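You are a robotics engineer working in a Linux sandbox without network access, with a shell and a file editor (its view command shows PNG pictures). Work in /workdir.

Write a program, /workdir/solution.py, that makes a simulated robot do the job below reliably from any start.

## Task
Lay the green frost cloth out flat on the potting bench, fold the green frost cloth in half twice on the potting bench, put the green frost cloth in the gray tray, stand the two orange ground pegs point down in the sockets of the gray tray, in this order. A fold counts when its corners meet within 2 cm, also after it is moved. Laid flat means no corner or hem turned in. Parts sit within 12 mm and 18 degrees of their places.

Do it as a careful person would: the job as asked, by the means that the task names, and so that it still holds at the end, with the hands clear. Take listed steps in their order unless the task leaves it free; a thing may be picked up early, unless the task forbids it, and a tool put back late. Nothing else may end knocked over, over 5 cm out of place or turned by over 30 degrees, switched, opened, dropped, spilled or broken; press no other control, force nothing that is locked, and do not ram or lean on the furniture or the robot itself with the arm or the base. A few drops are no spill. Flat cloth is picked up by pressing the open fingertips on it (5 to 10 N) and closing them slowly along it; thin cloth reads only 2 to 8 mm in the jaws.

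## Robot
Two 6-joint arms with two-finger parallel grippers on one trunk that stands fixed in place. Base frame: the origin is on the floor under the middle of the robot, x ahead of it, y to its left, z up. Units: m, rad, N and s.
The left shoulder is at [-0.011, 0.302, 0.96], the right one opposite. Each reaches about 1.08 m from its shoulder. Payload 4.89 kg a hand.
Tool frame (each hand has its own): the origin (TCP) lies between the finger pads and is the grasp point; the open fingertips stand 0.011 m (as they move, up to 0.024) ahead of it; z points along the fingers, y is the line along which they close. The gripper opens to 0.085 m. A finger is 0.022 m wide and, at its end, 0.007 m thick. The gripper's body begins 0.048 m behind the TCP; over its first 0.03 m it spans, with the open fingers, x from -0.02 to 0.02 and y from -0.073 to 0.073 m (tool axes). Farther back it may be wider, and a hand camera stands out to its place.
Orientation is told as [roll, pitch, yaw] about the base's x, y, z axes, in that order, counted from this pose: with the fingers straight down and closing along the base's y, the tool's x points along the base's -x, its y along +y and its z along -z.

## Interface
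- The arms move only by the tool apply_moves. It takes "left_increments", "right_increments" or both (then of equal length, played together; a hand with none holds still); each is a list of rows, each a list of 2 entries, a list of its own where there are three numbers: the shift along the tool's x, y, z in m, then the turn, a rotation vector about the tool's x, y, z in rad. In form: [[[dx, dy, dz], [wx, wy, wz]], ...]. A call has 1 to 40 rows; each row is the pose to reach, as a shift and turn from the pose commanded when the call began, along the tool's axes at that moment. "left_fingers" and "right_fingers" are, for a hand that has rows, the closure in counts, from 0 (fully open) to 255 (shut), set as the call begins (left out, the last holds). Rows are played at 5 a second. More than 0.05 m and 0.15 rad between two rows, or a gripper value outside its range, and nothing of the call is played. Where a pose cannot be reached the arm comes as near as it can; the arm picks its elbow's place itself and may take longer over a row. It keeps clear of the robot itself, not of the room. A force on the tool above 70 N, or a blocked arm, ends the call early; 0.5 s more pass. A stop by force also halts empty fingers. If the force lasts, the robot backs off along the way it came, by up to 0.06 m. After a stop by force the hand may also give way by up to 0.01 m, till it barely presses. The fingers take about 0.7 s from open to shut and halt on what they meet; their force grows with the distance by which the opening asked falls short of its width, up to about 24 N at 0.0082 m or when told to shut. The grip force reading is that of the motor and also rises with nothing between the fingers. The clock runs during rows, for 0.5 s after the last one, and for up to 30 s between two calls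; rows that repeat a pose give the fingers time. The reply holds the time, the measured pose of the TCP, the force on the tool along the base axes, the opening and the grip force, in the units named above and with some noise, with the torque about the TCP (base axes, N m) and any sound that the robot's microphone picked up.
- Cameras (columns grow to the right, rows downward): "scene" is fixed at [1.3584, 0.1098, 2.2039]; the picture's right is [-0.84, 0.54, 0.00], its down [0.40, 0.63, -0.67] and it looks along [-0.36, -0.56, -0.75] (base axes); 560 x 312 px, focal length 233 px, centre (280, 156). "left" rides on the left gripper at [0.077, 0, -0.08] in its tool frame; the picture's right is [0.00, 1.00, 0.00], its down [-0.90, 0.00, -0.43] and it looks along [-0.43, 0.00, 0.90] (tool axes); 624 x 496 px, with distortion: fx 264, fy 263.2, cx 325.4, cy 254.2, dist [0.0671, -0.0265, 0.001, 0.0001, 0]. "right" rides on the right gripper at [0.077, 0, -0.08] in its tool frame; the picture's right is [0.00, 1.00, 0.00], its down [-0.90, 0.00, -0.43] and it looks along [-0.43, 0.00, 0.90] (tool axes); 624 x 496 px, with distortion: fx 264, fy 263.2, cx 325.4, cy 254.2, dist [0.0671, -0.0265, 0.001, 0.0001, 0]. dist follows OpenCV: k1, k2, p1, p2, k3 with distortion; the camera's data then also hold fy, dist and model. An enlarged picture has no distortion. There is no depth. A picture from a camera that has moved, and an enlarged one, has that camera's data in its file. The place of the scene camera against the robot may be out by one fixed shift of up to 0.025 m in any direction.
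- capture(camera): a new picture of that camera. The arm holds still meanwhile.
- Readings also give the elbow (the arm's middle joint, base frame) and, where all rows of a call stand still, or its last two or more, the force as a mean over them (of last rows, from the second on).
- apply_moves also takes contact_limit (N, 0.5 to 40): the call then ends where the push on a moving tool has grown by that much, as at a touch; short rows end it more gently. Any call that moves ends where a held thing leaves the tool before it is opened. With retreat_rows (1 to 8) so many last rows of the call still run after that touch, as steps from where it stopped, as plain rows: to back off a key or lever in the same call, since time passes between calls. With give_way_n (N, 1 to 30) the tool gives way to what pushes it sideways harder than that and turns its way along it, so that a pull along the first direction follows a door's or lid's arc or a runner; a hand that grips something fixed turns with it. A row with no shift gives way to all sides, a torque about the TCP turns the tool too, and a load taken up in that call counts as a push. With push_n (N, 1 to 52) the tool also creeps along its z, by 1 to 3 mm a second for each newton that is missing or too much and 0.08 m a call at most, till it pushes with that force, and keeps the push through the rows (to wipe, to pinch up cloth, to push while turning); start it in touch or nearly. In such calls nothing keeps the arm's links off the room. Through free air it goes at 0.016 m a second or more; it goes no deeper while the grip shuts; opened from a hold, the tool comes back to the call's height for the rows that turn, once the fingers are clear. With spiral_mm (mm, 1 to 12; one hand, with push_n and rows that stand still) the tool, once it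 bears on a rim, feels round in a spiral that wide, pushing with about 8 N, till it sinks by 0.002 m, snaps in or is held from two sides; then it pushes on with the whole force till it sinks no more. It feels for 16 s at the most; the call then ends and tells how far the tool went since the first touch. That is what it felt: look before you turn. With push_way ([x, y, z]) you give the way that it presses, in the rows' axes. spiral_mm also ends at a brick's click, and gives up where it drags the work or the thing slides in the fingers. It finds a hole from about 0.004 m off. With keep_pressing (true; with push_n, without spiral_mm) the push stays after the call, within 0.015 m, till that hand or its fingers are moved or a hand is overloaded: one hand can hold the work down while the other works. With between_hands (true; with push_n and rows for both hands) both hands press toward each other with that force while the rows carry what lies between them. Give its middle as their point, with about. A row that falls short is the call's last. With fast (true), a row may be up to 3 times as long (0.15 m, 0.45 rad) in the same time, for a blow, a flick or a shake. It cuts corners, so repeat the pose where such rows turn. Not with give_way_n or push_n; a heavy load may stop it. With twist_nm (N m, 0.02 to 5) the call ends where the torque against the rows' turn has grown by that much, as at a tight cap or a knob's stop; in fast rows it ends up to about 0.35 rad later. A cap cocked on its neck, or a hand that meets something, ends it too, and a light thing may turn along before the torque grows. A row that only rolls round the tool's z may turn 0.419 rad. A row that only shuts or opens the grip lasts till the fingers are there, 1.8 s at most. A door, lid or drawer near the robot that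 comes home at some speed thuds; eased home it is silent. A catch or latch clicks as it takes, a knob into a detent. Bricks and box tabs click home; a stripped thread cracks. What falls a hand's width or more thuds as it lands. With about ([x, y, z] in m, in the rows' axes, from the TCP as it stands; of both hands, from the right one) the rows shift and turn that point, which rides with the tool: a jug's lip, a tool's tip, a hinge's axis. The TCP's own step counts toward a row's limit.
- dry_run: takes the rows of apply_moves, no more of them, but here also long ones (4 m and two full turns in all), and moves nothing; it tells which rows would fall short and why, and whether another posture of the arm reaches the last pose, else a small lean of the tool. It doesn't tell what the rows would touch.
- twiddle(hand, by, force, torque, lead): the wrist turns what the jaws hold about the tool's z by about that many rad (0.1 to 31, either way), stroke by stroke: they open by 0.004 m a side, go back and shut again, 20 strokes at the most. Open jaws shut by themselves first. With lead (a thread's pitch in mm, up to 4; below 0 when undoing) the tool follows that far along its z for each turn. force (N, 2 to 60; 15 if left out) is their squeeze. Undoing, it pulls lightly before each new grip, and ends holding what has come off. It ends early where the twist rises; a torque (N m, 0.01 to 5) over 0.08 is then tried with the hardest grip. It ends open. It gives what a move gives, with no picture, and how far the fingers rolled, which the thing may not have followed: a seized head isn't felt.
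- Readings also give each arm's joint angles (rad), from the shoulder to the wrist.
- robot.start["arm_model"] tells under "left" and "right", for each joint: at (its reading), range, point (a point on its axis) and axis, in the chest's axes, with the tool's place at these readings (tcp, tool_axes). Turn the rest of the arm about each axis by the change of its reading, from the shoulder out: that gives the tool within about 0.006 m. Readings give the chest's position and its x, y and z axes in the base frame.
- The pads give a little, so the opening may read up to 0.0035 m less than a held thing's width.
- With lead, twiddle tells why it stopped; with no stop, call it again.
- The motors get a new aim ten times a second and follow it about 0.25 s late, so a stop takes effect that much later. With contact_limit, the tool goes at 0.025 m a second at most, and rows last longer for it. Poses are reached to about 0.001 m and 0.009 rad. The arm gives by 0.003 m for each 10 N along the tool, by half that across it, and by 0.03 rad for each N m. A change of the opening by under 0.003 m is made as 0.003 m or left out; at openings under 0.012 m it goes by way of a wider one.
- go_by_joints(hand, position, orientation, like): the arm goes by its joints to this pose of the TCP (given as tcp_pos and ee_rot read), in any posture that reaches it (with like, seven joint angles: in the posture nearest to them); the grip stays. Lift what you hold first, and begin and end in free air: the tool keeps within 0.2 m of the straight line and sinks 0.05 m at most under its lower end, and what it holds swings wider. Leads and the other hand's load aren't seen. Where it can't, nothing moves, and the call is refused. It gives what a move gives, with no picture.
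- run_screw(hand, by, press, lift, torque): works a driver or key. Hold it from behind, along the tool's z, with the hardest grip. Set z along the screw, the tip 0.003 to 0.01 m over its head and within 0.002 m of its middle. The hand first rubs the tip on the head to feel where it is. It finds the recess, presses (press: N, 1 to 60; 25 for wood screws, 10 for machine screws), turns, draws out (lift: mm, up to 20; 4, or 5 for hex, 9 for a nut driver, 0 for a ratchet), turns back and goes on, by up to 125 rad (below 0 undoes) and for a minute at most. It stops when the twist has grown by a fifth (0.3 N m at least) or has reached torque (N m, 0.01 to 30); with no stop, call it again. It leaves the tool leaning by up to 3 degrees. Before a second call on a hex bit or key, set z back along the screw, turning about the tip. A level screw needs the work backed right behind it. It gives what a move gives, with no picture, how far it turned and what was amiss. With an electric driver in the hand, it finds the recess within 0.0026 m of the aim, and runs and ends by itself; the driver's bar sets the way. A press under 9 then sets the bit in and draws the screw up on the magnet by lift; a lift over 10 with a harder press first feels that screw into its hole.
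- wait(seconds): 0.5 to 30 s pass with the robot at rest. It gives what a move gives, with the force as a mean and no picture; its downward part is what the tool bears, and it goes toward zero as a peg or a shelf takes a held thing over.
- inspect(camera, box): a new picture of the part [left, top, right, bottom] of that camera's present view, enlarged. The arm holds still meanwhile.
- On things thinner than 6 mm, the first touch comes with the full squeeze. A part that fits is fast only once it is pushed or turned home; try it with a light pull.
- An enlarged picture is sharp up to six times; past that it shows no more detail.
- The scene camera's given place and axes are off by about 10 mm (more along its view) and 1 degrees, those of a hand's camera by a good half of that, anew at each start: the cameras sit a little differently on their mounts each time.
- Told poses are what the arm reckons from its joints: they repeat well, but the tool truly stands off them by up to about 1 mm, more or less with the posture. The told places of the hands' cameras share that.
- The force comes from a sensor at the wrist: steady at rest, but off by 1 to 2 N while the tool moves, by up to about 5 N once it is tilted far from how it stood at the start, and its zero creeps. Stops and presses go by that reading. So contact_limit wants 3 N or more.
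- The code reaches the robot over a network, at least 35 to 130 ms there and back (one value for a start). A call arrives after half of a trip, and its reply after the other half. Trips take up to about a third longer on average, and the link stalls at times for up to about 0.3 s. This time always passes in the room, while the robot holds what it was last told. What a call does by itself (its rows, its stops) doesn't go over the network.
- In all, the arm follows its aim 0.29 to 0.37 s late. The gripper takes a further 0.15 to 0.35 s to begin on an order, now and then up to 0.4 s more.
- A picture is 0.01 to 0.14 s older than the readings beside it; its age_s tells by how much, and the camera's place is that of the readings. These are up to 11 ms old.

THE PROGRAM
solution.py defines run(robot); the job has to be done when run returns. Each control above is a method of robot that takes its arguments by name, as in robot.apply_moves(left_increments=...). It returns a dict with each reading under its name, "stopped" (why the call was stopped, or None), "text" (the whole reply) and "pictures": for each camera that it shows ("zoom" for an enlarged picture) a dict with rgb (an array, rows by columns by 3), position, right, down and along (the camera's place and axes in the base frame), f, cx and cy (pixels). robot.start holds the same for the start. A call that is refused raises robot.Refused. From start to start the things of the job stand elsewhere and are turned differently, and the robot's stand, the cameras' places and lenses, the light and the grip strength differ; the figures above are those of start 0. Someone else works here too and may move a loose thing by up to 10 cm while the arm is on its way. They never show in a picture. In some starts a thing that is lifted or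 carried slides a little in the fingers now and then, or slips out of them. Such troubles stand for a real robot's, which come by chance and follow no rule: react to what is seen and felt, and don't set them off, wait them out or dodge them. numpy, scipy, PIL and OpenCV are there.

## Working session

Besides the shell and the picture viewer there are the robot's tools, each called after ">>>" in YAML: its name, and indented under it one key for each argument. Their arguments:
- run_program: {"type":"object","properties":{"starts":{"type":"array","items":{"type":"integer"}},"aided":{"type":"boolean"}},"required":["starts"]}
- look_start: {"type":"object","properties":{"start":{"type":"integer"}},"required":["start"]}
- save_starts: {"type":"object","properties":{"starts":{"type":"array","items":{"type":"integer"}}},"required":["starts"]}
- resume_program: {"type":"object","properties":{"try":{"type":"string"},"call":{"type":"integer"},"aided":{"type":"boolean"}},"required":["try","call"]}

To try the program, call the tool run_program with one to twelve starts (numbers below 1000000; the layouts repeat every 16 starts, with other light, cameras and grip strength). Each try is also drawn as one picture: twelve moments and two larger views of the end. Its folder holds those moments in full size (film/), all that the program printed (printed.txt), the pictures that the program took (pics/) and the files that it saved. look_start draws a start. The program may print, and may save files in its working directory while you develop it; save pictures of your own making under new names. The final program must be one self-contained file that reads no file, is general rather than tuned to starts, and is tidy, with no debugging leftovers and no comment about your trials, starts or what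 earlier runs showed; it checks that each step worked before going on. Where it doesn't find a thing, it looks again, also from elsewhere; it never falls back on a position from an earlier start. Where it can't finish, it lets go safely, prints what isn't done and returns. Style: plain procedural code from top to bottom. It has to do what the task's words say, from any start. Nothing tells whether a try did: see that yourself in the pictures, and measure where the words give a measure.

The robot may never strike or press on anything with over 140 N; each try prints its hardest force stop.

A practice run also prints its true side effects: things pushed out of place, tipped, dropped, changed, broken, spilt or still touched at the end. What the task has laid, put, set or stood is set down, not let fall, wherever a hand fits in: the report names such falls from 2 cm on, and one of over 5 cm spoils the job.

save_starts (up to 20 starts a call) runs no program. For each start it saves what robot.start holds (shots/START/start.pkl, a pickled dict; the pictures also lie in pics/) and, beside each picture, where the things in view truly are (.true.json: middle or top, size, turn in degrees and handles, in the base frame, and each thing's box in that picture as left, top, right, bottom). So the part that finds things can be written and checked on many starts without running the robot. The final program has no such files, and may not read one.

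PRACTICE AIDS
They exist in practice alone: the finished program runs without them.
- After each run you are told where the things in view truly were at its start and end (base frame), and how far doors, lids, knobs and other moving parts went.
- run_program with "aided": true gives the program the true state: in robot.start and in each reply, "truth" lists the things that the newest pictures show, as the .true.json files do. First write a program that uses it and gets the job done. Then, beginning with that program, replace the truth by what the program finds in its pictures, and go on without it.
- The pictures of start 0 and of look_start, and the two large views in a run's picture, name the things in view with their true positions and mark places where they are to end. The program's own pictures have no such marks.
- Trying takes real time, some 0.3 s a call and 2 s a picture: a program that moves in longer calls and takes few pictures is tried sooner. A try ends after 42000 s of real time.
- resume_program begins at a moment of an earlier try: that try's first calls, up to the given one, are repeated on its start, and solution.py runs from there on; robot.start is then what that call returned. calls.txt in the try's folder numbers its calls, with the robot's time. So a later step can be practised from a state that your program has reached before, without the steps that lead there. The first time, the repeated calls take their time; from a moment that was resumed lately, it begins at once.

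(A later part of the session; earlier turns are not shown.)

```bash
cd /workdir; cat dev/dbg.py; cat dev/core.py
```

```text
# ---- development hooks
import os, re, time, pickle
T0 = time.time(); D = SimpleNamespace(k=0, truth=None, f=[])
N = int((re.findall(r'start(\d+)', os.getcwd()) or ['7'])[-1])
np.set_printoptions(suppress=True, linewidth=200)
def note(*a):
    with open('log.txt', 'a') as f: print('%5.0f' % S.now['time'], *a, file=f)
_act = act
def act(name, **args):
    r = _act(name, **args)
    for x in r.get('truth') or []:
        if x['name'] == 'green frost cloth': D.truth = x
    if r.get('stopped') and 'as much as was asked' not in r['stopped']: note('  STOP', r['stopped'][:110])
    D.text = r.get('text', '')
    return r
_move = move
def move(*a, **k):
    ok = _move(*a, **k)
    if not ok and not S.now['stopped']: note('  SHORT', {h: (tool(h)[0].round(2), np.array(k[h][-1])) for h in HANDS if h in k}, [l for l in D.text.split('\n') if 'row' in l or 'reach' in l][:2])
    return ok
def ks():
    return np.array([to_bench(p) for p in D.truth['own_corners']])
def truth(tag=''):
    if D.truth: note(tag, 'open', D.truth['lies_open'], str((ks()*1000).round().astype(int).tolist()).replace(' ', ''))
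def keep(tag, rgb):
    D.k += 1; cv2.imwrite('%02d_%s.jpg' % (D.k, tag), rgb[..., ::-1], [cv2.IMWRITE_JPEG_QUALITY, 90])
def shown(tag, view, line=None, marks=()):
    im = view.rgb.copy(); c = lambda p: tuple(((np.array(p[:2])-view.corner)/view.cell).round().astype(int))
    if D.truth:
        for i, q in enumerate(ks()): cv2.circle(im, c(q), 7, (255, 255, 0), 2)
    for q in marks: cv2.drawMarker(im, c(q), (255, 0, 0), cv2.MARKER_CROSS, 16, 2)
    if tag.startswith('over'): im = im[40:-40, 20:-110]; truth(tag)
    keep(tag, im.transpose(1, 0, 2)[::-1, ::-1].copy())
def scene(tag, z=0.15, half=0.42):
    c = S.robot.start['pictures'].get('scene') or S.robot.capture(camera='scene')['pictures']['scene']
    d = S.origin + S.axes @ [-0.08, -0.42, z] - c['position']; Dz = d @ c['along']
    u = c['cx'] + c['f']*(d @ c['right'])/Dz; v = c['cy'] + c['f']*(d @ c['down'])/Dz; s = c['f']*half/Dz
    keep(tag, act('inspect', camera='scene', box=[int(max(0, u-1.1*s)), int(max(0, v-s)), int(min(560, u+1.1*s)), int(min(312, v+s))])['pictures']['zoom']['rgb']); truth(tag)
def boot(robot, fresh=False):
    """survey once per start number, cached for resumed runs"""
    f = '/workdir/dev/cal/%d.pkl' % N
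    if os.path.exists(f) and not fresh:
        c = pickle.load(open(f, 'rb')); S.robot = robot; S.now = robot.start if 'left_tcp_pos' in robot.start else robot.wait(seconds=0.5)
        S.lens, S.fix, S.mount = c['lens'], c['fix'], c['mount']; set_frame(c['origin'], c['yaw']); S.brink = c.get('brink') or -0.2845; S.tray = SimpleNamespace(middle=np.zeros(2), yaw=0.0)
    else:
        if 'left' not in robot.start.get('pictures', {}):
            robot.start['pictures'] = {h: robot.capture(camera=h)['pictures'][h] for h in HANDS + ('scene',)}
        wake(robot); survey(); cache()
def cache():
    note('frame', S.origin.round(4), np.degrees(heading(S.axes[:, 0])).round(2))
    os.makedirs('/workdir/dev/cal', exist_ok=True)
    pickle.dump(dict(brink=S.brink, lens=S.lens, fix=S.fix, mount=S.mount, origin=S.origin, yaw=heading(S.axes[:, 0])), open('/workdir/dev/cal/%d.pkl' % N, 'wb'))
def exp():
    n = int(open('/workdir/dev/exp.txt').read()); open('/workdir/dev/exp.txt', 'w').write(str(n+1)); return n
def tips(hand, i=None):
    act('inspect', camera=hand, box=[255, 265, 395, 376])
    K = ks() - tool(hand)[0]; near = np.argsort(np.linalg.norm(K, axis=1))[:2]
    note(hand, 'open', S.now[hand+'_opening'], {int(i): (K[i]*1000).round().astype(int).tolist() for i in near if np.linalg.norm(K[i]) < 0.08})
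def scene2(tag, p, half):
    c = S.scenecam = getattr(S, 'scenecam', None) or S.robot.start['pictures'].get('scene') or S.robot.capture(camera='scene')['pictures']['scene']
    d = S.origin + S.axes @ p - c['position']; Dz = d @ c['along']
    u = c['cx'] + c['f']*(d @ c['right'])/Dz; v = c['cy'] + c['f']*(d @ c['down'])/Dz; s = c['f']*half/Dz
    keep(tag, act('inspect', camera='scene', box=[int(max(0, u-s)), int(max(0, v-s)), int(min(560, u+s)), int(min(312, v+s))])['pictures']['zoom']['rgb']); truth(tag)
def near(hand):
    if not D.truth: return ''
    K = np.linalg.norm(ks() - tool(hand)[0], axis=1); return 'k%d %.0f' % (K.argmin(), K.min()*1000)
def pairs(tag):
    if not D.truth: return
    K = ks(); note(tag, 'K', str((K*1000).round().astype(int).tolist()).replace(' ', ''), 'd', (np.linalg.norm(K-np.roll(K, -1, 0), axis=1)*1000).round())
def look(hand, p, half=0.06, tag='z', h=0.17, z=0.002):
    move(**{hand: [lift(hand, 0.12), eye_pose(hand, (p[0], p[1], h), 0.0, -0.2)]}, fingers=0, settle=1)
    v = zoom(hand, p[:2], half, z, cell=half / 150); shown(tag, v); return v
def spread_of(tag):
    if not D.truth: return
    K = ks(); note(tag, 'K', str((K*1000).round().astype(int).tolist()).replace(' ', ''), 'max3 %.0f max2 %.0f' % (cdist(K, K).max()*1000, cdist(K[:, :2], K[:, :2]).max()*1000))
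def inhand(hand):
    if not D.truth: return ''
    p, a = tool(hand); K = (ks() - tips_of(hand)) @ a * 1000
    return ' '.join('k%d(%.0f,%.0f,%.0f)' % (i, *k) for i, k in enumerate(K) if np.linalg.norm(k) < 70)
def oblique(hand, p, sy, tag, z=0.005, h=0.2):
    move(**{hand: [lift(hand, 0.14), eye_pose(hand, (p[0] - 0.04, p[1] + sy * 0.12, h), 0.0, -0.1)]}, step=SWIFT, fingers=0, settle=1)
    v = zoom(hand, p[:2], 0.06, z, cell=0.0004); keep(tag, v.rgb.transpose(1, 0, 2)[::-1, ::-1].copy())
    pickle.dump(dict(rgb=v.rgb, shown=v.shown, corner=v.corner, cell=v.cell, K=ks() if D.truth else None, eye=(p[0] - 0.04, p[1] + sy * 0.12, h)), open('%02d_%s.pkl' % (D.k, tag), 'wb'))
def boxed(tag, line):
    c = four_corners(line); b = np.array([k.tip for k in c])
    note(tag, 'box', str((b * 1000).round().astype(int).tolist()).replace(' ', ''), 'sides', (np.linalg.norm(b - np.roll(b, -1, 0), axis=1) * 1000).round(), 'gaps', [round(k.gap * 1000) for k in c], 'dent %.0f' % (dent_of(line) * 1000), 'area %.3f' % (area_of(line) / SHORT / LONG))
    return b
def dump(tag, view, **more):
    pickle.dump(dict(rgb=view.rgb, shown=view.shown, corner=view.corner, cell=view.cell, K=ks() if D.truth else None, **{k: vars(v) for k, v in more.items()}), open('%02d_%s.pkl' % (D.k, tag), 'wb'))

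def peek(hand):
    if D.truth: act('inspect', camera=hand, box=[205, 235, 445, 426])
from collections import defaultdict
from itertools import product
from types import SimpleNamespace

import cv2
import numpy as np
from scipy.ndimage import gaussian_filter1d, maximum_filter1d
from scipy.optimize import least_squares
from scipy.spatial.distance import cdist
from scipy.spatial.transform import Rotation

HANDS = ("left", "right")
DOWN = np.diag([-1.0, 1.0, -1.0])
SHORT, LONG = 0.374, 0.453
EDGE, FAR, SIDE = -0.264, 0.138, -0.195
RIGHTWARD, DRAG = np.array([0.0, -1.0]), np.array([0.914, -0.407])
PLUMB = np.pi / 2
TIP, SWIFT = 0.024, 0.1
SLANT = 0.9
BOTTLE = np.array([(0.048, -0.763, 0.05), (0.048, -0.763, 0.1), (0.048, -0.763, 0.15), (0.042, -0.748, 0.21), (0.07, -0.82, 0.21)])
RIM = 0.063
SOCKET = (-0.157, 0.06)
FINGERS_ROW = 318
PATIENCE = 3600
APART = {"left": 0.25, "right": 0.55}
S = SimpleNamespace(slant=0.0)


class Unfinished(Exception):
    """A step could not be done."""


# ---------------------------------------------------------------- geometry

def unit(v):
    return np.asarray(v, float) / np.linalg.norm(v)


def heading(v):
    return np.arctan2(v[1], v[0])


def along(angle):
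    return np.array([np.cos(angle), np.sin(angle)])


def wrap(angle):
    return (angle + np.pi) % (2 * np.pi) - np.pi


def cross(a, b):
    return a[..., 0] * b[..., 1] - a[..., 1] * b[..., 0]


def to_bench(point):
    return S.axes.T @ (np.asarray(point) - S.origin)


def set_frame(origin, yaw):
    """Work in the frame with this origin and yaw from now on."""
    S.origin, S.axes = np.array(origin, float), Rotation.from_euler("z", yaw).as_matrix()
    S.shoulder = {h: to_bench(np.add(S.robot.start["chest position"], S.robot.start["arm_model"][h]["point"][0]))
                  for h in HANDS}
    S.aim = {}
    for hand in HANDS:
        take_bearings(hand, 0.0)


def take_bearings(hand, yaw_near):
    """Make the pose that a hand has the one that it is meant to have."""
    place, axes = tool(hand)
    roll, pitch, yaw = Rotation.from_matrix(axes @ DOWN).as_euler("xyz")
    S.aim[hand] = np.array([*place, yaw_near + wrap(yaw - yaw_near), -pitch, roll])


def tool(hand):
    axes = Rotation.from_euler("xyz", S.now[hand + "_ee_rot"]).as_matrix() @ DOWN
    return to_bench(S.now[hand + "_tcp_pos"]), S.axes.T @ axes


def attitude(yaw=0.0, tilt=0.0, roll=0.0):
    return Rotation.from_euler("xyz", [roll, -tilt, yaw]).as_matrix() @ DOWN


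def leaning(yaw, tilt, roll, swing):
    """An attitude's angles after the wrist has swung toward a level direction by as much as that is long."""
    axes = Rotation.from_rotvec([-swing[1], swing[0], 0]).as_matrix() @ attitude(yaw, tilt, roll)
    roll, pitch, turned = Rotation.from_matrix(axes @ DOWN).as_euler("xyz")
    return yaw + wrap(turned - yaw), -pitch, roll


def arm_span(hand, place, axes):
    """How far upper arm and forearm must stretch for a tool pose, and the arm's bearing."""
    wrist = place - 0.242 * axes[:, 2] - S.shoulder[hand]
    offset = -0.134 if hand == "left" else 0.134
    bearing = heading(wrist) - np.arcsin(np.clip(offset / np.hypot(*wrist[:2]), -1, 1))
    side = np.array([*along(bearing + np.pi / 2), 0])
    return np.linalg.norm(wrist - offset * side - 0.1 * unit(np.cross(axes[:, 2], side))), bearing


def bearing_to(hand, spot):
    return arm_span(hand, np.array([*spot[:2], 0.0]), DOWN)[1]


def skeleton(hand, place, axes):
    """Points along the middle of an arm's links for a tool pose."""
    span, bearing = arm_span(hand, place, axes)
    side = np.array([*along(bearing + np.pi / 2), 0])
    base, offset, centre = S.shoulder[hand], (-0.134 if hand == "left" else 0.134) * side, place - 0.242 * axes[:, 2]
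    wrist = centre - 0.1 * unit(np.cross(axes[:, 2], side))
    way, run = unit(wrist - offset - base), min(0.425, (span ** 2 + 0.425 ** 2 - 0.392 ** 2) / (2 * span))
    elbow = base + run * way + np.sqrt(0.425 ** 2 - run ** 2) * np.cross(way, side)
    joints = [base, base + offset, elbow + offset, elbow, wrist - offset, wrist, centre, place + axes @ [0.03, 0, -0.07]]
    return np.concatenate([np.linspace(a, b, 10) for a, b in zip(joints, joints[1:])])


def strain(hand, place, axes):
    """By how much a tool pose is too far out, too near the arm's base or too near the bottle, and where to lean."""
    links, (span, bearing) = skeleton(hand, place, axes), arm_span(hand, place, axes)
    outward = np.array([*along(bearing), (place - links[0])[2]])
    cramped = max(0.18 - cdist(links[60:], links[:20]).min(), 0.2 - np.hypot(*(links[60] - links[0])[:2]), 0.161 - span)
    return max((span - 0.805, outward), (cramped, (links[0] - place) * [1, 1, 0]),
               (0.105 - cdist(links[30:], BOTTLE).min(), np.array([0, -1, 0])), key=lambda pair: pair[0])


def reaching(hand, pose, most=1.6):
    """The tool's place and axes for a pose, leaning about the fingertips as far as the arm demands."""
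    axes, options = attitude(*pose[3:]), []
    tips = pose[:3] + TIP * axes[:, 2]
    for _ in np.arange(0, most, 0.03):
        place = tips - TIP * axes[:, 2]
        excess, way = strain(hand, place, axes)
        options.append((excess, place, axes))
        if excess < 0:
            break
        axes = Rotation.from_rotvec(0.03 * unit(np.cross(axes[:, 2], way))).as_matrix() @ axes
    return min(options, key=lambda option: option[0])[1:]


def clearance(poses):
    """The least distance between the two arms' links, with the hands at these poses or else where they are."""
    return cdist(*(skeleton(h, *reaching(h, np.array(poses.get(h, S.aim[h]), float))) for h in HANDS)).min()


def within_reach(hand, pose):
    """Whether a hand can take a pose just as it is given."""
    return strain(hand, np.array(pose[:3]), attitude(*pose[3:]))[0] < 0 and abs(pose[3] - bearing_to(hand, pose)) < 2.8


def farthest(hand, y, z, lean):
    """How far over the bench a hand gets along a line, leaning by no more than so much."""
    for x in np.arange(0.2, EDGE, -0.01):
        if strain(hand, *reaching(hand, np.array([x, y, z + TIP, 0, 0, 0]), lean))[0] < 0:
            break
    return x


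# ------------------------------------------------------------------ motion

def act(name, **args):
    reply = getattr(S.robot, name)(**args)
    if "left_tcp_pos" in reply:
        S.now = reply
    return reply


def between(hand, start, end, share):
    """A pose part of the way from one to another, passing wide of the arm's base."""
    pose, base = start + share * (end - start), S.shoulder[hand][:2]
    radius = max(np.linalg.norm(pose[:2] - base), min(0.3, *(np.linalg.norm(p[:2] - base) for p in (start, end))))
    return np.array([*(base + radius * unit(pose[:2] - base)), *pose[2:]])


def move(step=0.045, fingers=None, settle=0, limit=None, returning=False, **ways):
    """Lead hands through poses (x, y, z, yaw, tilt, roll); what is None or left out stays.

    A limit, in newtons, ends the way at a touch. True if the hands arrived undisturbed.
    """
    pace, origin = max(1.0, step / 0.045), {h: [tuple(S.aim[h])] for h in ways}
    rows = {h: [tool(h)] for h in ways}
    for leg in zip(*ways.values()):
        ends = {h: np.array([old if new is None else new for old, new in zip(S.aim[h], [*pose] + [None] * 6)])
                for h, pose in zip(ways, leg)}
        count = max(max(np.linalg.norm((ends[h] - S.aim[h])[:3]) / step,
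                        np.linalg.norm((ends[h] - S.aim[h])[3:]) / (0.13 * pace)) for h in ways)
        for share in [*np.linspace(0, 1, int(count) + 2)[1:], 1.0][:None if pace > 1 and count > 0.1 else -1]:
            poses = {h: reaching(h, between(h, S.aim[h], ends[h], share)) for h in ways}
            gaps = {h: (place - rows[h][-1][0], Rotation.from_matrix(rows[h][-1][1].T @ axes).as_rotvec())
                    for h, (place, axes) in poses.items()}
            parts = 1 + int(max(max(np.linalg.norm(shift) / 0.048, np.linalg.norm(turn) / 0.14)
                                for shift, turn in gaps.values()) / pace)
            for hand, (shift, turn) in gaps.items():
                for _ in range(parts):
                    place, axes = rows[hand][-1]
                    rows[hand].append((place + shift / parts, axes @ Rotation.from_rotvec(turn / parts).as_matrix()))
        S.aim.update(ends)
    rows = {h: way + way[-1:] * settle for h, way in rows.items()}
    for first in range(0, len(next(iter(rows.values()))) - 1, 39):
        args = {"fast": True} if pace > 1 else {"contact_limit": limit} if limit else {}
        for hand, way in rows.items():
            place, axes = way[first]
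            args[hand + "_increments"] = [[(axes.T @ (p - place)).tolist(),
                                           Rotation.from_matrix(axes.T @ a).as_rotvec().tolist()]
< truncated lines 298-483 >
...2), (run, -0.012)) for run in np.linspace(-0.02, 0.035, 5)) / 5
        head = sum(stands_out(along(angle), (-0.04, side), (-0.022, 1.2 * side), (-0.056, side), (-0.04, 2.2 * side))
                   for side in (0.009, -0.009)) / 2
        merit = cv2.GaussianBlur(np.minimum(shaft, (shaft + head) / 2), (0, 0), 1.0)
        best, angles = np.maximum(best, merit), np.where(merit > best, angle, angles)
    return [SimpleNamespace(place=view.corner + 0.002 * cell[::-1] + 0.001 - view.cell / 2, way=along(angles[tuple(cell)]))
            for cell in np.argwhere((best > 0.88) & (best == cv2.dilate(best, np.ones((13, 13)))))]


def shade_of(view):
    """A function that gives the view's brightness, on a logarithmic scale, at places."""
    shade = np.log(cv2.cvtColor(view.rgb, cv2.COLOR_RGB2GRAY).astype(np.float32) + 10)
    shade = cv2.GaussianBlur(shade, (0, 0), 0.0006 / view.cell)
    return lambda points: cv2.remap(shade, ((points - view.corner) / view.cell).astype(np.float32), None,
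                                    cv2.INTER_LINEAR, borderMode=cv2.BORDER_REPLICATE)


def rings_in(view):
    """Places that look like a socket's mouth in a view drawn at its height, with their merits, the best first."""
    at, grid = shade_of(view), np.dstack([view.x, view.y])
    rings = sum(np.tanh((at(grid + 0.012 * way) - at(grid + 0.0085 * way)) / 0.2)
                for way in along(np.arange(16) * np.pi / 8).T) / 16 * view.shown
    rings = cv2.GaussianBlur(rings.astype(np.float32), (0, 0), 0.0007 / view.cell)
    peaks = (rings == cv2.dilate(rings, np.ones((15, 15)))) & (rings > 0.35)
    return sorted(zip(grid[peaks], rings[peaks]), key=lambda ring: -ring[1])[:25]


def tray_in(view):
    """The tray's middle, yaw and sockets in a view drawn at the height of its rim; None if it does not show."""
    at, rings, best = shade_of(view), rings_in(view), (0.9, None)
    for left, left_merit in rings:
        for right, right_merit in rings:
            if abs(np.linalg.norm(left - right) - 2 * SOCKET[1]) < 0.006:
                across = unit(left - right)
                ahead = np.array([across[1], -across[0]])
                middle = (left + right) / 2 - SOCKET[0] * ahead
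                walls = middle + np.array([np.outer(np.linspace(-0.13, 0.0, 30), ahead) + side * 0.122 * across
                                           for side in (1, -1)])
                rim = np.tanh(np.ptp([at(walls + shift * across) for shift in np.linspace(-0.004, 0.004, 7)], axis=0) / 0.3)
                merit = min(left_merit, right_merit) + rim.mean(1).min()
                if merit > best[0]:
                    best = merit, SimpleNamespace(middle=middle, yaw=heading(ahead), sockets=[left, right], merit=merit)
    return best[1]


def landmarks(picture):
    """Distinct spots on the bench in a picture: their rays in the camera's axes, looks and bearings."""
    place, axes = camera(picture, np.zeros(6))
    view = top_view(picture, np.zeros(6), place, 1.3 * place[2], 0.0, place[2] / 300)
    usable = (cv2.erode(view.shown.astype(np.uint8), np.ones((9, 9))) > 0) & (view.pixels[..., 1] < FINGERS_ROW)
    usable &= (view.x > EDGE) & (view.x < 0.2) & (view.y > -0.75)
    keys, looks = cv2.SIFT_create(2000, contrastThreshold=0.006).detectAndCompute(
        cv2.cvtColor(view.rgb, cv2.COLOR_RGB2GRAY), usable.astype(np.uint8))
    spots = np.array([[*((np.array(k.pt) - 0.25) * view.cell + view.corner), 0] for k in keys]).reshape(-1, 3)
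    return SimpleNamespace(spots=spots, rays=(spots - place) @ axes, looks=looks, angles=np.radians([k.angle for k in keys]))


def mount_error(pictures):
    """The camera's shift and turn on its mount that make the pictures agree."""
    marks, pairs = [landmarks(p) for p in pictures], []
    for i, a in enumerate(marks):
        for j, b in enumerate(marks[:i]):
            if min(len(a.spots), len(b.spots)) > 1:
                same = np.array([(m.queryIdx, m.trainIdx) for m, n in cv2.BFMatcher().knnMatch(a.looks, b.looks, k=2)
                                 if m.distance < 0.8 * n.distance], int).reshape(-1, 2).T
                same = same[:, (np.linalg.norm(a.spots[same[0]] - b.spots[same[1]], axis=1) < 0.04)
                            & (np.cos(a.angles[same[0]] - b.angles[same[1]]) > 0.9)]
                pairs.append(((i, a.rays[same[0]]), (j, b.rays[same[1]])))

    def misses(fix):
        cameras, gaps = [camera(p, fix) for p in pictures], [0.05 * fix]
        for pair in pairs:
            ends = []
            for index, rays in pair:
                place, rays = cameras[index][0], rays @ cameras[index][1].T
                ends.append(place[:2] - rays[:, :2] * place[2] / rays[:, 2:])
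            gaps.append((ends[0] - ends[1]).ravel())
        return np.concatenate(gaps)

    fix = np.zeros(6)
    for scale in (0.01, 0.003, 0.001, 0.0005):
        fix = least_squares(misses, fix, loss="cauchy", f_scale=scale, x_scale=0.01).x
    return fix


def snap(hand):
    return act("capture", camera=hand)["pictures"][hand]


def lens_now(hand):
    """The data of a hand's camera as it stands."""
    place, axes = tool(hand)
    return dict(S.lens[hand], position=S.origin + S.axes @ (place + axes @ S.mount[hand][0]),
                **dict(zip(("right", "down", "along"), (S.axes @ axes @ S.mount[hand][1]).T)))


def enlarged(hand, middle, half, height, lowest=FINGERS_ROW):
    """A sharp picture of a level square, from where the hand stands."""
    lens = lens_now(hand)
    pixels = project(lens, S.fix[hand], np.array([[middle[0] + a, middle[1] + b, height]
                                                  for a in (-half, 0, half) for b in (-half, 0, half)]))
    low, high = np.maximum(pixels.min(0), 0), np.minimum(pixels.max(0), [lens["rgb"].shape[1], lowest])
    return act("inspect", camera=hand, box=[int(v) for v in (*low, *high)])["pictures"]["zoom"]


def zoom(hand, middle, half, height=0.002, cell=0.001, lowest=FINGERS_ROW):
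    return top_view(enlarged(hand, middle, half, height, lowest), S.fix[hand], middle, half, height, cell)


def eye_pose(hand, eye, *angles):
    """The pose that puts the hand's camera at a place."""
    return (*(np.array(eye) - attitude(*angles) @ S.mount[hand][0]), *angles, *[0] * (3 - len(angles)))


# ------------------------------------------------------------------ survey

def wake(robot):
    S.robot, S.now = robot, robot.start
    set_frame((0, 0, 0.8), 0.0)
    S.lens = {h: robot.start["pictures"][h] for h in HANDS}
    S.fix = {h: np.zeros(6) for h in HANDS}
    S.mount = {}
    for hand in HANDS:
        (place, axes), (eye, eye_axes) = tool(hand), camera(S.lens[hand], S.fix[hand])
        S.mount[hand] = axes.T @ (eye - place), axes.T @ eye_axes


def find_kit():
    """Take the bench's frame roughly from the two pegs, seen from high above."""
    for ahead, aside, yaw in ((0.5, 0.0, 0.0), (0.6, 0.15, 0.3), (0.42, -0.15, -0.3), (0.65, -0.1, 0.0)):
        move(left=[(ahead, aside + 0.25, 0.47, yaw)], right=[(ahead, aside - 0.3, 0.47, yaw)], fingers=0, settle=1)
        for hand in HANDS:
            pegs = pegs_in(top_view(snap(hand), S.fix[hand], (0.6, 0.0), 0.8, 0.022, 0.002))
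            for a in pegs:
                for b in pegs:
                    gap = b.place - a.place
                    if 0.1 < np.linalg.norm(gap) < 0.18 and a.way @ b.way < -0.9 and cross(a.place, gap) > 0:
                        yaw = heading(gap) - np.pi / 2
                        set_frame((*((a.place + b.place) / 2 + 0.227 * along(yaw)), S.origin[2]), yaw)
                        return
    raise Unfinished("the pegs and the tray were not found")


def survey():
    """Measure the bench's height and edge, the cameras' mounts and the tray, whose middle becomes the frame's origin."""
    find_kit()
    move(left=[(-0.21, 0.2, 0.3, 0.0), (None, None, 0.055)], right=[(-0.05, -0.45, 0.4, 0.0), ()], fingers=255)
    if not touch("left", (None, None, -0.02)):
        raise Unfinished("the bench was not felt")
    S.origin[2] += tool("left")[0][2] - TIP
    S.aim["left"][2] = TIP
    move(left=[(None, None, 0.25)])
    eyes = {"left": (-0.2, 0.06, 0.32), "right": (-0.1, -0.45, 0.32)}
    pictures = {h: [] for h in HANDS}
    for angles in ((1.0, -0.2, 0.0), (0.0, -0.2, 0.4), (0.0, -0.2, -0.4), (-0.9, -0.2, 0.0), (0.0, 0.1, 0.0)):
        move(**{h: [eye_pose(h, eyes[h], *angles)] for h in HANDS}, fingers=0, settle=2)
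        for hand in HANDS:
            pictures[hand].append(snap(hand))
    for hand in HANDS:
        S.fix[hand] = mount_error(pictures[hand])
        note('fix', hand, (S.fix[hand] * 1000).round(1))
    tray = find_tray()
    set_frame(S.origin + S.axes @ [*tray.middle, 0], heading(S.axes[:, 0]) + tray.yaw)
    S.tray, S.brink = SimpleNamespace(middle=np.zeros(2), yaw=0.0), feel_edge()


def feel_edge():
    """Where the bench's front face is, by a touch with the side of the shut fingertips."""
    park("right")
    move(left=[lift("left", 0.15), (EDGE - 0.035, SIDE - 0.04, 0.1, 0.0, 0.0, 0.0), (None, None, TIP - 0.012)], fingers=255)
    if not touch("left", (EDGE + 0.02,)):
        raise Unfinished("the bench's edge was not felt")
    brink = tips_of("left")[0] + 0.011
    note('brink', round(brink, 4), S.now['left_force'])
    move(left=[(brink - 0.02,), lift("left", 0.15)])
    return brink


def find_tray():
    for x, y, z, yaw in ((-0.2, 0.0, 0.32, 0.0), (-0.17, 0.06, 0.36, 0.4), (-0.25, -0.05, 0.42, -0.3)):
        move(left=[eye_pose("left", (x, y, z), yaw, 0.0)], fingers=0, settle=1)
        tray = tray_in(zoom("left", (-0.1, 0.0), 0.2, RIM, 0.0007))
        if tray:
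            return tray
    raise Unfinished("the tray was not found")


# ------------------------------------------------------------------- cloth

def look_over(hand, eye, near, far):
    """Bring a hand's camera to a place, or as far toward it as the arm gets, with a stretch of the bench in view."""
    for x in np.arange(eye[0], -0.5, -0.02):
        pose = eye_pose(hand, (x, *eye[1:]), 0.0, np.arctan2(np.array([near, far]) - x, eye[2]).mean() - 0.18)
        if within_reach(hand, pose):
            break
    move(**{hand: [lift(hand, 0.15), pose]}, step=SWIFT, fingers=0, settle=1)


def overview():
    """The cloth's outline, seen by the right hand from above the free part of the bench."""
    for y, height, half in ((-0.45, 0.52, 0.36), (-0.35, 0.6, 0.5), (-0.55, 0.58, 0.5)):
        look_over("right", (max(-0.12, S.shoulder["right"][0] + 0.45), y, height), -0.3, 0.22)
        view = zoom("right", (-0.04, y - 0.02), half)
        line = outline_of(view, green_of(view) * ((view.x < -0.01) | (view.y > -0.725)) * (view.x < 0.25))
        shown('over', view, line)
        if line is not None and len(line) > 100:
            return line
    raise Unfinished("the cloth was not found")


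def roomy(spot, yaw, tilt, level):
    """Whether the hand and its camera stay clear of the bench, the kit and the things beyond the free part."""
    tips, axes = np.array([*spot, level]), attitude(yaw, tilt)
    x, y, z = tips + axes @ [0.1, 0, -0.104]
    body = tips + np.array([(a, b, -c) for a in (-0.03, 0.03) for b in (-0.06, 0.06) for c in (0.075, 0.1, 0.13)]) @ axes.T
    in_tray = (np.abs(body) < (0.15, 0.13, RIM + 0.008)).all(1).any() and not level
    return z > (0.1 if y > -0.16 else 0.06) and not (in_tray or x > -0.04 and y < -0.7 or x > 0.15 and y > -0.25)


def pinch_attitude(hand, spots, closing, yaw_near=None, level=0.0):
    """Yaw and tilt, with level fingertips, that reach some spots and close as nearly as may be along a direction."""
    bearing, options = bearing_to(hand, spots[0]), []
    for half_turn in (0, np.pi):
        for skew in np.arange(-8, 9) / 10:
            yaw = bearing + wrap(heading(closing) - np.pi / 2 + half_turn + skew - bearing)
            for tilt in np.arange(-8, 4) / 10:
                cost = 2 * abs(skew) + abs(tilt) + 0.15 * abs(yaw - (bearing if yaw_near is None else yaw_near))
                options.append((cost, yaw, tilt))
    for _, yaw, tilt in sorted(options):
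        if (roomy(spots[0], yaw, tilt, level)
                and all(within_reach(hand, tips_at(spot, z, yaw, tilt)) for spot in spots for z in (0.0, 0.03))
                and all(clearance({hand: tips_at(spots[0], z, yaw, tilt)}) > 0.175 for z in (0.0, 0.1))):
            return yaw, tilt
    return None


def tips_at(spot, height, yaw, tilt, roll=0.0):
    """The pose that has the shut fingertips at a height over a spot."""
    return (*(np.array([*spot, height]) - TIP * attitude(yaw, tilt, roll)[:, 2]), yaw, tilt, roll)


def tips_of(hand):
    place, axes = tool(hand)
    return place + TIP * axes[:, 2]


def holds(hand):
    return 0.0008 < S.now[hand + "_opening"] < 0.02


def ahead_at(opening):
    """How far the fingertips stand ahead of the TCP."""
    return TIP - 0.057 + np.sqrt(0.057 ** 2 - (opening / 2 - 0.0063) ** 2)


def standing(spot, height, opening, yaw, tilt, roll):
    """The pose that has the point between the fingertips over a spot and their lowest edge at a height."""
    axes = attitude(yaw, tilt, roll)
    drop = 0.011 * abs(axes[2, 0]) + (opening / 2 + 0.007) * abs(axes[2, 1])
    return (*(np.array([*spot, height + drop]) - ahead_at(opening) * axes[:, 2]), yaw, tilt, roll)


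def hold_at(hand, place, inward, depth, yaw_near=None, level=0.0):
    """How a hand may pinch the cloth so far inward of a place; None if it cannot."""
    stance = pinch_attitude(hand, [place + share * depth * inward for share in (0.45, 1.0)], inward, yaw_near, level)
    return stance and SimpleNamespace(spot=place[:2] + depth * inward, depth=depth, yaw=stance[0], tilt=stance[1],
                                      side=np.sign(along(stance[0] + np.pi / 2) @ inward))


def pinch(hand, hold, roll=0.07, level=0.0):
    """Press the open fingertips on the cloth, close them along it and lift a little; tells the opening.

    The roll lowers the outer finger, for an edge. A stiff arm closes the fingers bit by bit and eases off.
    """
    stance, wide = (hold.yaw, hold.tilt, roll * hold.side), min(2 * hold.depth + 0.01, 0.062) if roll else 0.045
    way = [lift(hand, level + 0.1)] + [tips_at(hold.spot, level + z, *stance) for z in (0.08, 0.015)]
    move(**{hand: way}, fingers=counts(wide), settle=1)
    zero = load_on(hand); D.f = []
    touch(hand, tips_at(hold.spot, -0.015, *stance))
    press(hand, zero)
    if wide > 0.055 or radius(hand) < 0.58:
        for opening in (0.7 * wide + 0.003, 0.4 * wide + 0.008, 0.02, 0.016, 0.0125):
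            grip([hand], counts(opening), rows=1)
            load = load_on(hand) - zero; D.f.append(round(load))
            if load > 9:
                rise(hand, [min(0.00013 * (load - 4), 0.004)])
        rise(hand, [0.001])
    rise(hand, [0, 0.008, 0.016], **{hand + "_fingers": 255})
    note('   pinch', hand, hold.depth, S.now[hand + "_opening"], near(hand), *D.f)
    return S.now[hand + "_opening"]
```

```bash
cd /workdir; sed -n 200,395p dev/core.py
```

```text
        for hand, way in rows.items():
            place, axes = way[first]
            args[hand + "_increments"] = [[(axes.T @ (p - place)).tolist(),
                                           Rotation.from_matrix(axes.T @ a).as_rotvec().tolist()]
                                          for p, a in way[first + 1:first + 40]]
            if fingers is not None:
                args[hand + "_fingers"] = fingers
        reply = act("apply_moves", **args)
        if reply["stopped"] or max(np.linalg.norm(tool(h)[0] - rows[h][:first + 40][-1][0]) for h in ways) > 0.012:
            for hand in ways:
                take_bearings(hand, S.aim[hand][3])
            if "other arm" in reply["text"] and not returning:
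                move(returning=True, **origin)
            return False
    return True


def can_go(hand, *poses):
    """Whether the robot says that a hand gets through these poses just as they are given."""
    place, axes = tool(hand)
    rows = [[(axes.T @ (pose[:3] - place)).tolist(), Rotation.from_matrix(axes.T @ attitude(*pose[3:])).as_rotvec().tolist()]
            for pose in np.array(poses)]
    return "short" not in S.robot.dry_run(**{hand + "_increments": rows})["text"]


def radius(hand):
    """How far a hand is from its arm's base. Near its base an arm is stiff."""
    return np.linalg.norm(S.aim[hand][:2] - S.shoulder[hand][:2])


def touch(hand, pose):
    """Go toward a pose till the hand meets something, the slower the stiffer the arm is; True if it did."""
    return not move(**{hand: [pose]}, step=np.interp(radius(hand), (0.3, 0.55), (0.002, 0.006)), limit=4)


def rise(hand, heights, **options):
    """Go straight up by these heights, counted from the commanded pose."""
    up = tool(hand)[1][2]
    act("apply_moves", **{hand + "_increments": [[(up * h).tolist(), [0, 0, 0]] for h in heights]}, **options)
    take_bearings(hand, S.aim[hand][3])


def load_on(hand):
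    return S.now[hand + "_force"][2]


def press(hand, zero, load=0.0):
    """Lower or raise a hand that touches something, bit by bit, till its load is a few newtons over a zero."""
    for _ in range(7):
        if np.interp(radius(hand), (0.35, 0.6), (2.5, 5)) < load < 14:
            break
        rise(hand, [np.sign(load - 8) * np.interp(radius(hand), (0.3, 0.6), (0.0005, 0.002))])
        load = load_on(hand) - zero; D.f.append('p%.0f' % load)
    take_bearings(hand, S.aim[hand][3])


def other(hand):
    return HANDS[hand == "left"]


def parked(hand):
    """A pose for an idle hand, out of the other's way."""
    x, y = S.shoulder[hand][:2]
    spot = (max(x + 0.15, -0.45), min(y + 0.42, 0.67)) if hand == "left" else (max(x + 0.32, -0.25), -0.8)
    return (*spot, 0.36, 0.0, 0.0, 0.0)


def lift(hand, height):
    """The waypoint straight above a hand that is at least so high."""
    return None, None, max(S.aim[hand][2], height)


def park(hand):
    if np.linalg.norm(S.aim[hand] - parked(hand)) > 0.01:
        move(**{hand: [lift(hand, 0.2), parked(hand)]}, step=SWIFT, fingers=0)


def grip(hands, fingers, rows=2):
    args = {}
    for hand in hands:
        args[hand + "_increments"] = [[[0, 0, 0], [0, 0, 0]]] * rows
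        args[hand + "_fingers"] = fingers
    act("apply_moves", **args)


def counts(opening):
    return int(round(255 * (1 - opening / 0.0853)))


# ------------------------------------------------------------------ seeing

def camera(picture, fix):
    """Place and axes of the camera in the working frame, with its mount's error taken out."""
    axes = S.axes.T @ np.array([picture["right"], picture["down"], picture["along"]]).T
    return to_bench(picture["position"]) + axes @ fix[:3], axes @ Rotation.from_rotvec(fix[3:]).as_matrix()


def project(picture, fix, points):
    place, axes = camera(picture, fix)
    seen = (points - place) @ axes
    x, y = (np.clip(seen[..., i] / np.maximum(seen[..., 2], 1e-3), -1.5, 1.5) for i in (0, 1))
    k1, k2, p1, p2, k3 = picture.get("dist", np.zeros(5))
    r = x * x + y * y
    radial = 1 + k1 * r + k2 * r ** 2 + k3 * r ** 3
    x, y = x * radial + 2 * p1 * x * y + p2 * (r + 2 * x * x), y * radial + p1 * (r + 2 * y * y) + 2 * p2 * x * y
    return np.stack([picture["cx"] + picture["f"] * x, picture["cy"] + picture.get("fy", picture["f"]) * y], -1)


def top_view(picture, fix, middle, half, height, cell):
    """The picture drawn onto a level square (columns along x, rows along y), and which cells it shows."""
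    ticks = np.arange(-half, half, cell)
    x, y = np.meshgrid(middle[0] + ticks, middle[1] + ticks)
    pixels = project(picture, fix, np.dstack([x, y, np.full_like(x, height)])).astype(np.float32)
    rgb = cv2.remap(np.ascontiguousarray(picture["rgb"]), pixels, None, cv2.INTER_CUBIC)
    shown = (pixels > 1).all(-1) & (pixels < np.array(picture["rgb"].shape[1::-1]) - 2).all(-1)
    return SimpleNamespace(rgb=rgb, shown=shown, pixels=pixels, corner=np.array(middle[:2]) - half, cell=cell, x=x, y=y)


def logs_of(view):
    return np.log(cv2.GaussianBlur(view.rgb.astype(np.float32), (0, 0), 1.0) + 6).transpose(2, 0, 1)


def green_of(view):
    """Cells that are greener than the bench round them, in light or shade."""
    red, green, blue = logs_of(view)
    tint = green - (red + blue) / 2
    ground = np.median(np.append(tint[view.shown & (tint < 0.12)], 0.02))
    mask = ((tint > ground + 0.075) & (green > red - 0.05) & view.shown).astype(np.uint8)
    return cv2.morphologyEx(cv2.medianBlur(mask, 3), cv2.MORPH_CLOSE, np.ones((3, 3)))


def outline_of(view, mask):
    """The largest patch's border, counterclockwise, a point every millimetre; None without one."""
    borders = cv2.findContours(mask, cv2.RETR_EXTERNAL, cv2.CHAIN_APPROX_NONE)[0]
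    border = max(borders, key=cv2.contourArea, default=None)
    if border is None or cv2.contourArea(border) * view.cell ** 2 < 0.0004:
        return None
    line = gaussian_filter1d(border[:, 0] * view.cell + view.corner, 1.0, axis=0, mode="wrap")
    line = line if cross(line, np.roll(line, -1, 0)).sum() > 0 else line[::-1]
    length = np.concatenate([[0], np.cumsum(np.linalg.norm(np.diff(line, axis=0), axis=1))])
    return np.stack([np.interp(np.arange(0, length[-1], 0.001), length, line[:, i]) for i in (0, 1)], 1)


def straight_run(line):
    """How many millimetres of a line run straight from its start."""
    for length in range(10, min(len(line) // 2, 600), 5):
        if np.abs(cross(line[:length] - line[0], unit(line[length] - line[0]))).max() > 0.0012 + 0.000025 * length:
            break
    return length


def corners_of(line):
    """The outline's points that may be corners of the cloth, with their inward direction and a merit."""
    back, ahead = line - np.roll(line, 16, 0), np.roll(line, -16, 0) - line
    turn = np.arctan2(cross(back, ahead), (back * ahead).sum(1))
    found = []
    for index in np.flatnonzero((turn > 0.9) & (turn == maximum_filter1d(turn, 25, mode="wrap"))):
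        onward = np.roll(line, -index, 0)
        sides = onward[4:], onward[::-1][3:]
        a, b = (unit(side[12:20].mean(0) - side[:8].mean(0)) for side in sides)
        angle = np.arctan2(cross(a, b), a @ b)
        if not 0.3 < angle < 2.4:
            continue
        tip = sides[0][:20].mean(0) + a * cross(sides[1][:20].mean(0) - sides[0][:20].mean(0), b) / cross(a, b)
        blunt = np.linalg.norm(line - tip, axis=1).min() * np.tan(angle / 2)
        runs = [straight_run(side) / 1000 for side in sides]
        merit = -abs(angle - 1.55) / 0.25 - max(0, blunt - 0.0012) / 0.001 + np.log(min(*runs, 0.08) / 0.02)
        found.append(SimpleNamespace(place=tip if blunt < 0.003 and angle > 1.1 else line[index], inward=unit(a + b),
                                     index=index, angle=angle, blunt=blunt, runs=runs, merit=merit))
    return found


def orange_of(view):
    red, green, blue = logs_of(view)
    return np.minimum(red - blue, 3 * (red - green)) * view.shown


def pegs_in(view):
    """The orange pegs lying in a view, each with its middle and the way its point shows. Sunlight makes them pale."""
    orange = orange_of(view) * (1 + (view.rgb[..., 0] / np.float32(255)) ** 8)
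    orange = cv2.resize(orange, None, fx=view.cell / 0.002, fy=view.cell / 0.002, interpolation=cv2.INTER_AREA)

    def stands_out(way, *spots):
        shifts = np.array(spots) @ [way, (-way[1], way[0])] / 0.002
        inner, *outer = (cv2.warpAffine(orange, np.float32([[1, 0, -x], [0, 1, -y]]), orange.shape[::-1]) for x, y in shifts)
        return np.tanh((inner - np.max(outer, axis=0, initial=0.3)) / 0.06)

    best, angles = np.zeros_like(orange), np.zeros_like(orange)
    for angle in np.arange(120) * np.pi / 60:
        shaft = sum(stands_out(along(angle), (run, 0), (run, 0.012), (run, -0.012)) for run in np.linspace(-0.02, 0.035, 5)) / 5
        head = sum(stands_out(along(angle), (-0.04, side), (-0.022, 1.2 * side), (-0.056, side), (-0.04, 2.2 * side))
                   for side in (0.009, -0.009)) / 2
        merit = cv2.GaussianBlur(np.minimum(shaft, (shaft + head) / 2), (0, 0), 1.0)
        best, angles = np.maximum(best, merit), np.where(merit > best, angle, angles)
    return [SimpleNamespace(place=view.corner + 0.002 * cell[::-1] + 0.001 - view.cell / 2, way=along(angles[tuple(cell)]))
            for cell in np.argwhere((best > 0.88) & (best == cv2.dilate(best, np.ones((13, 13)))))]
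```

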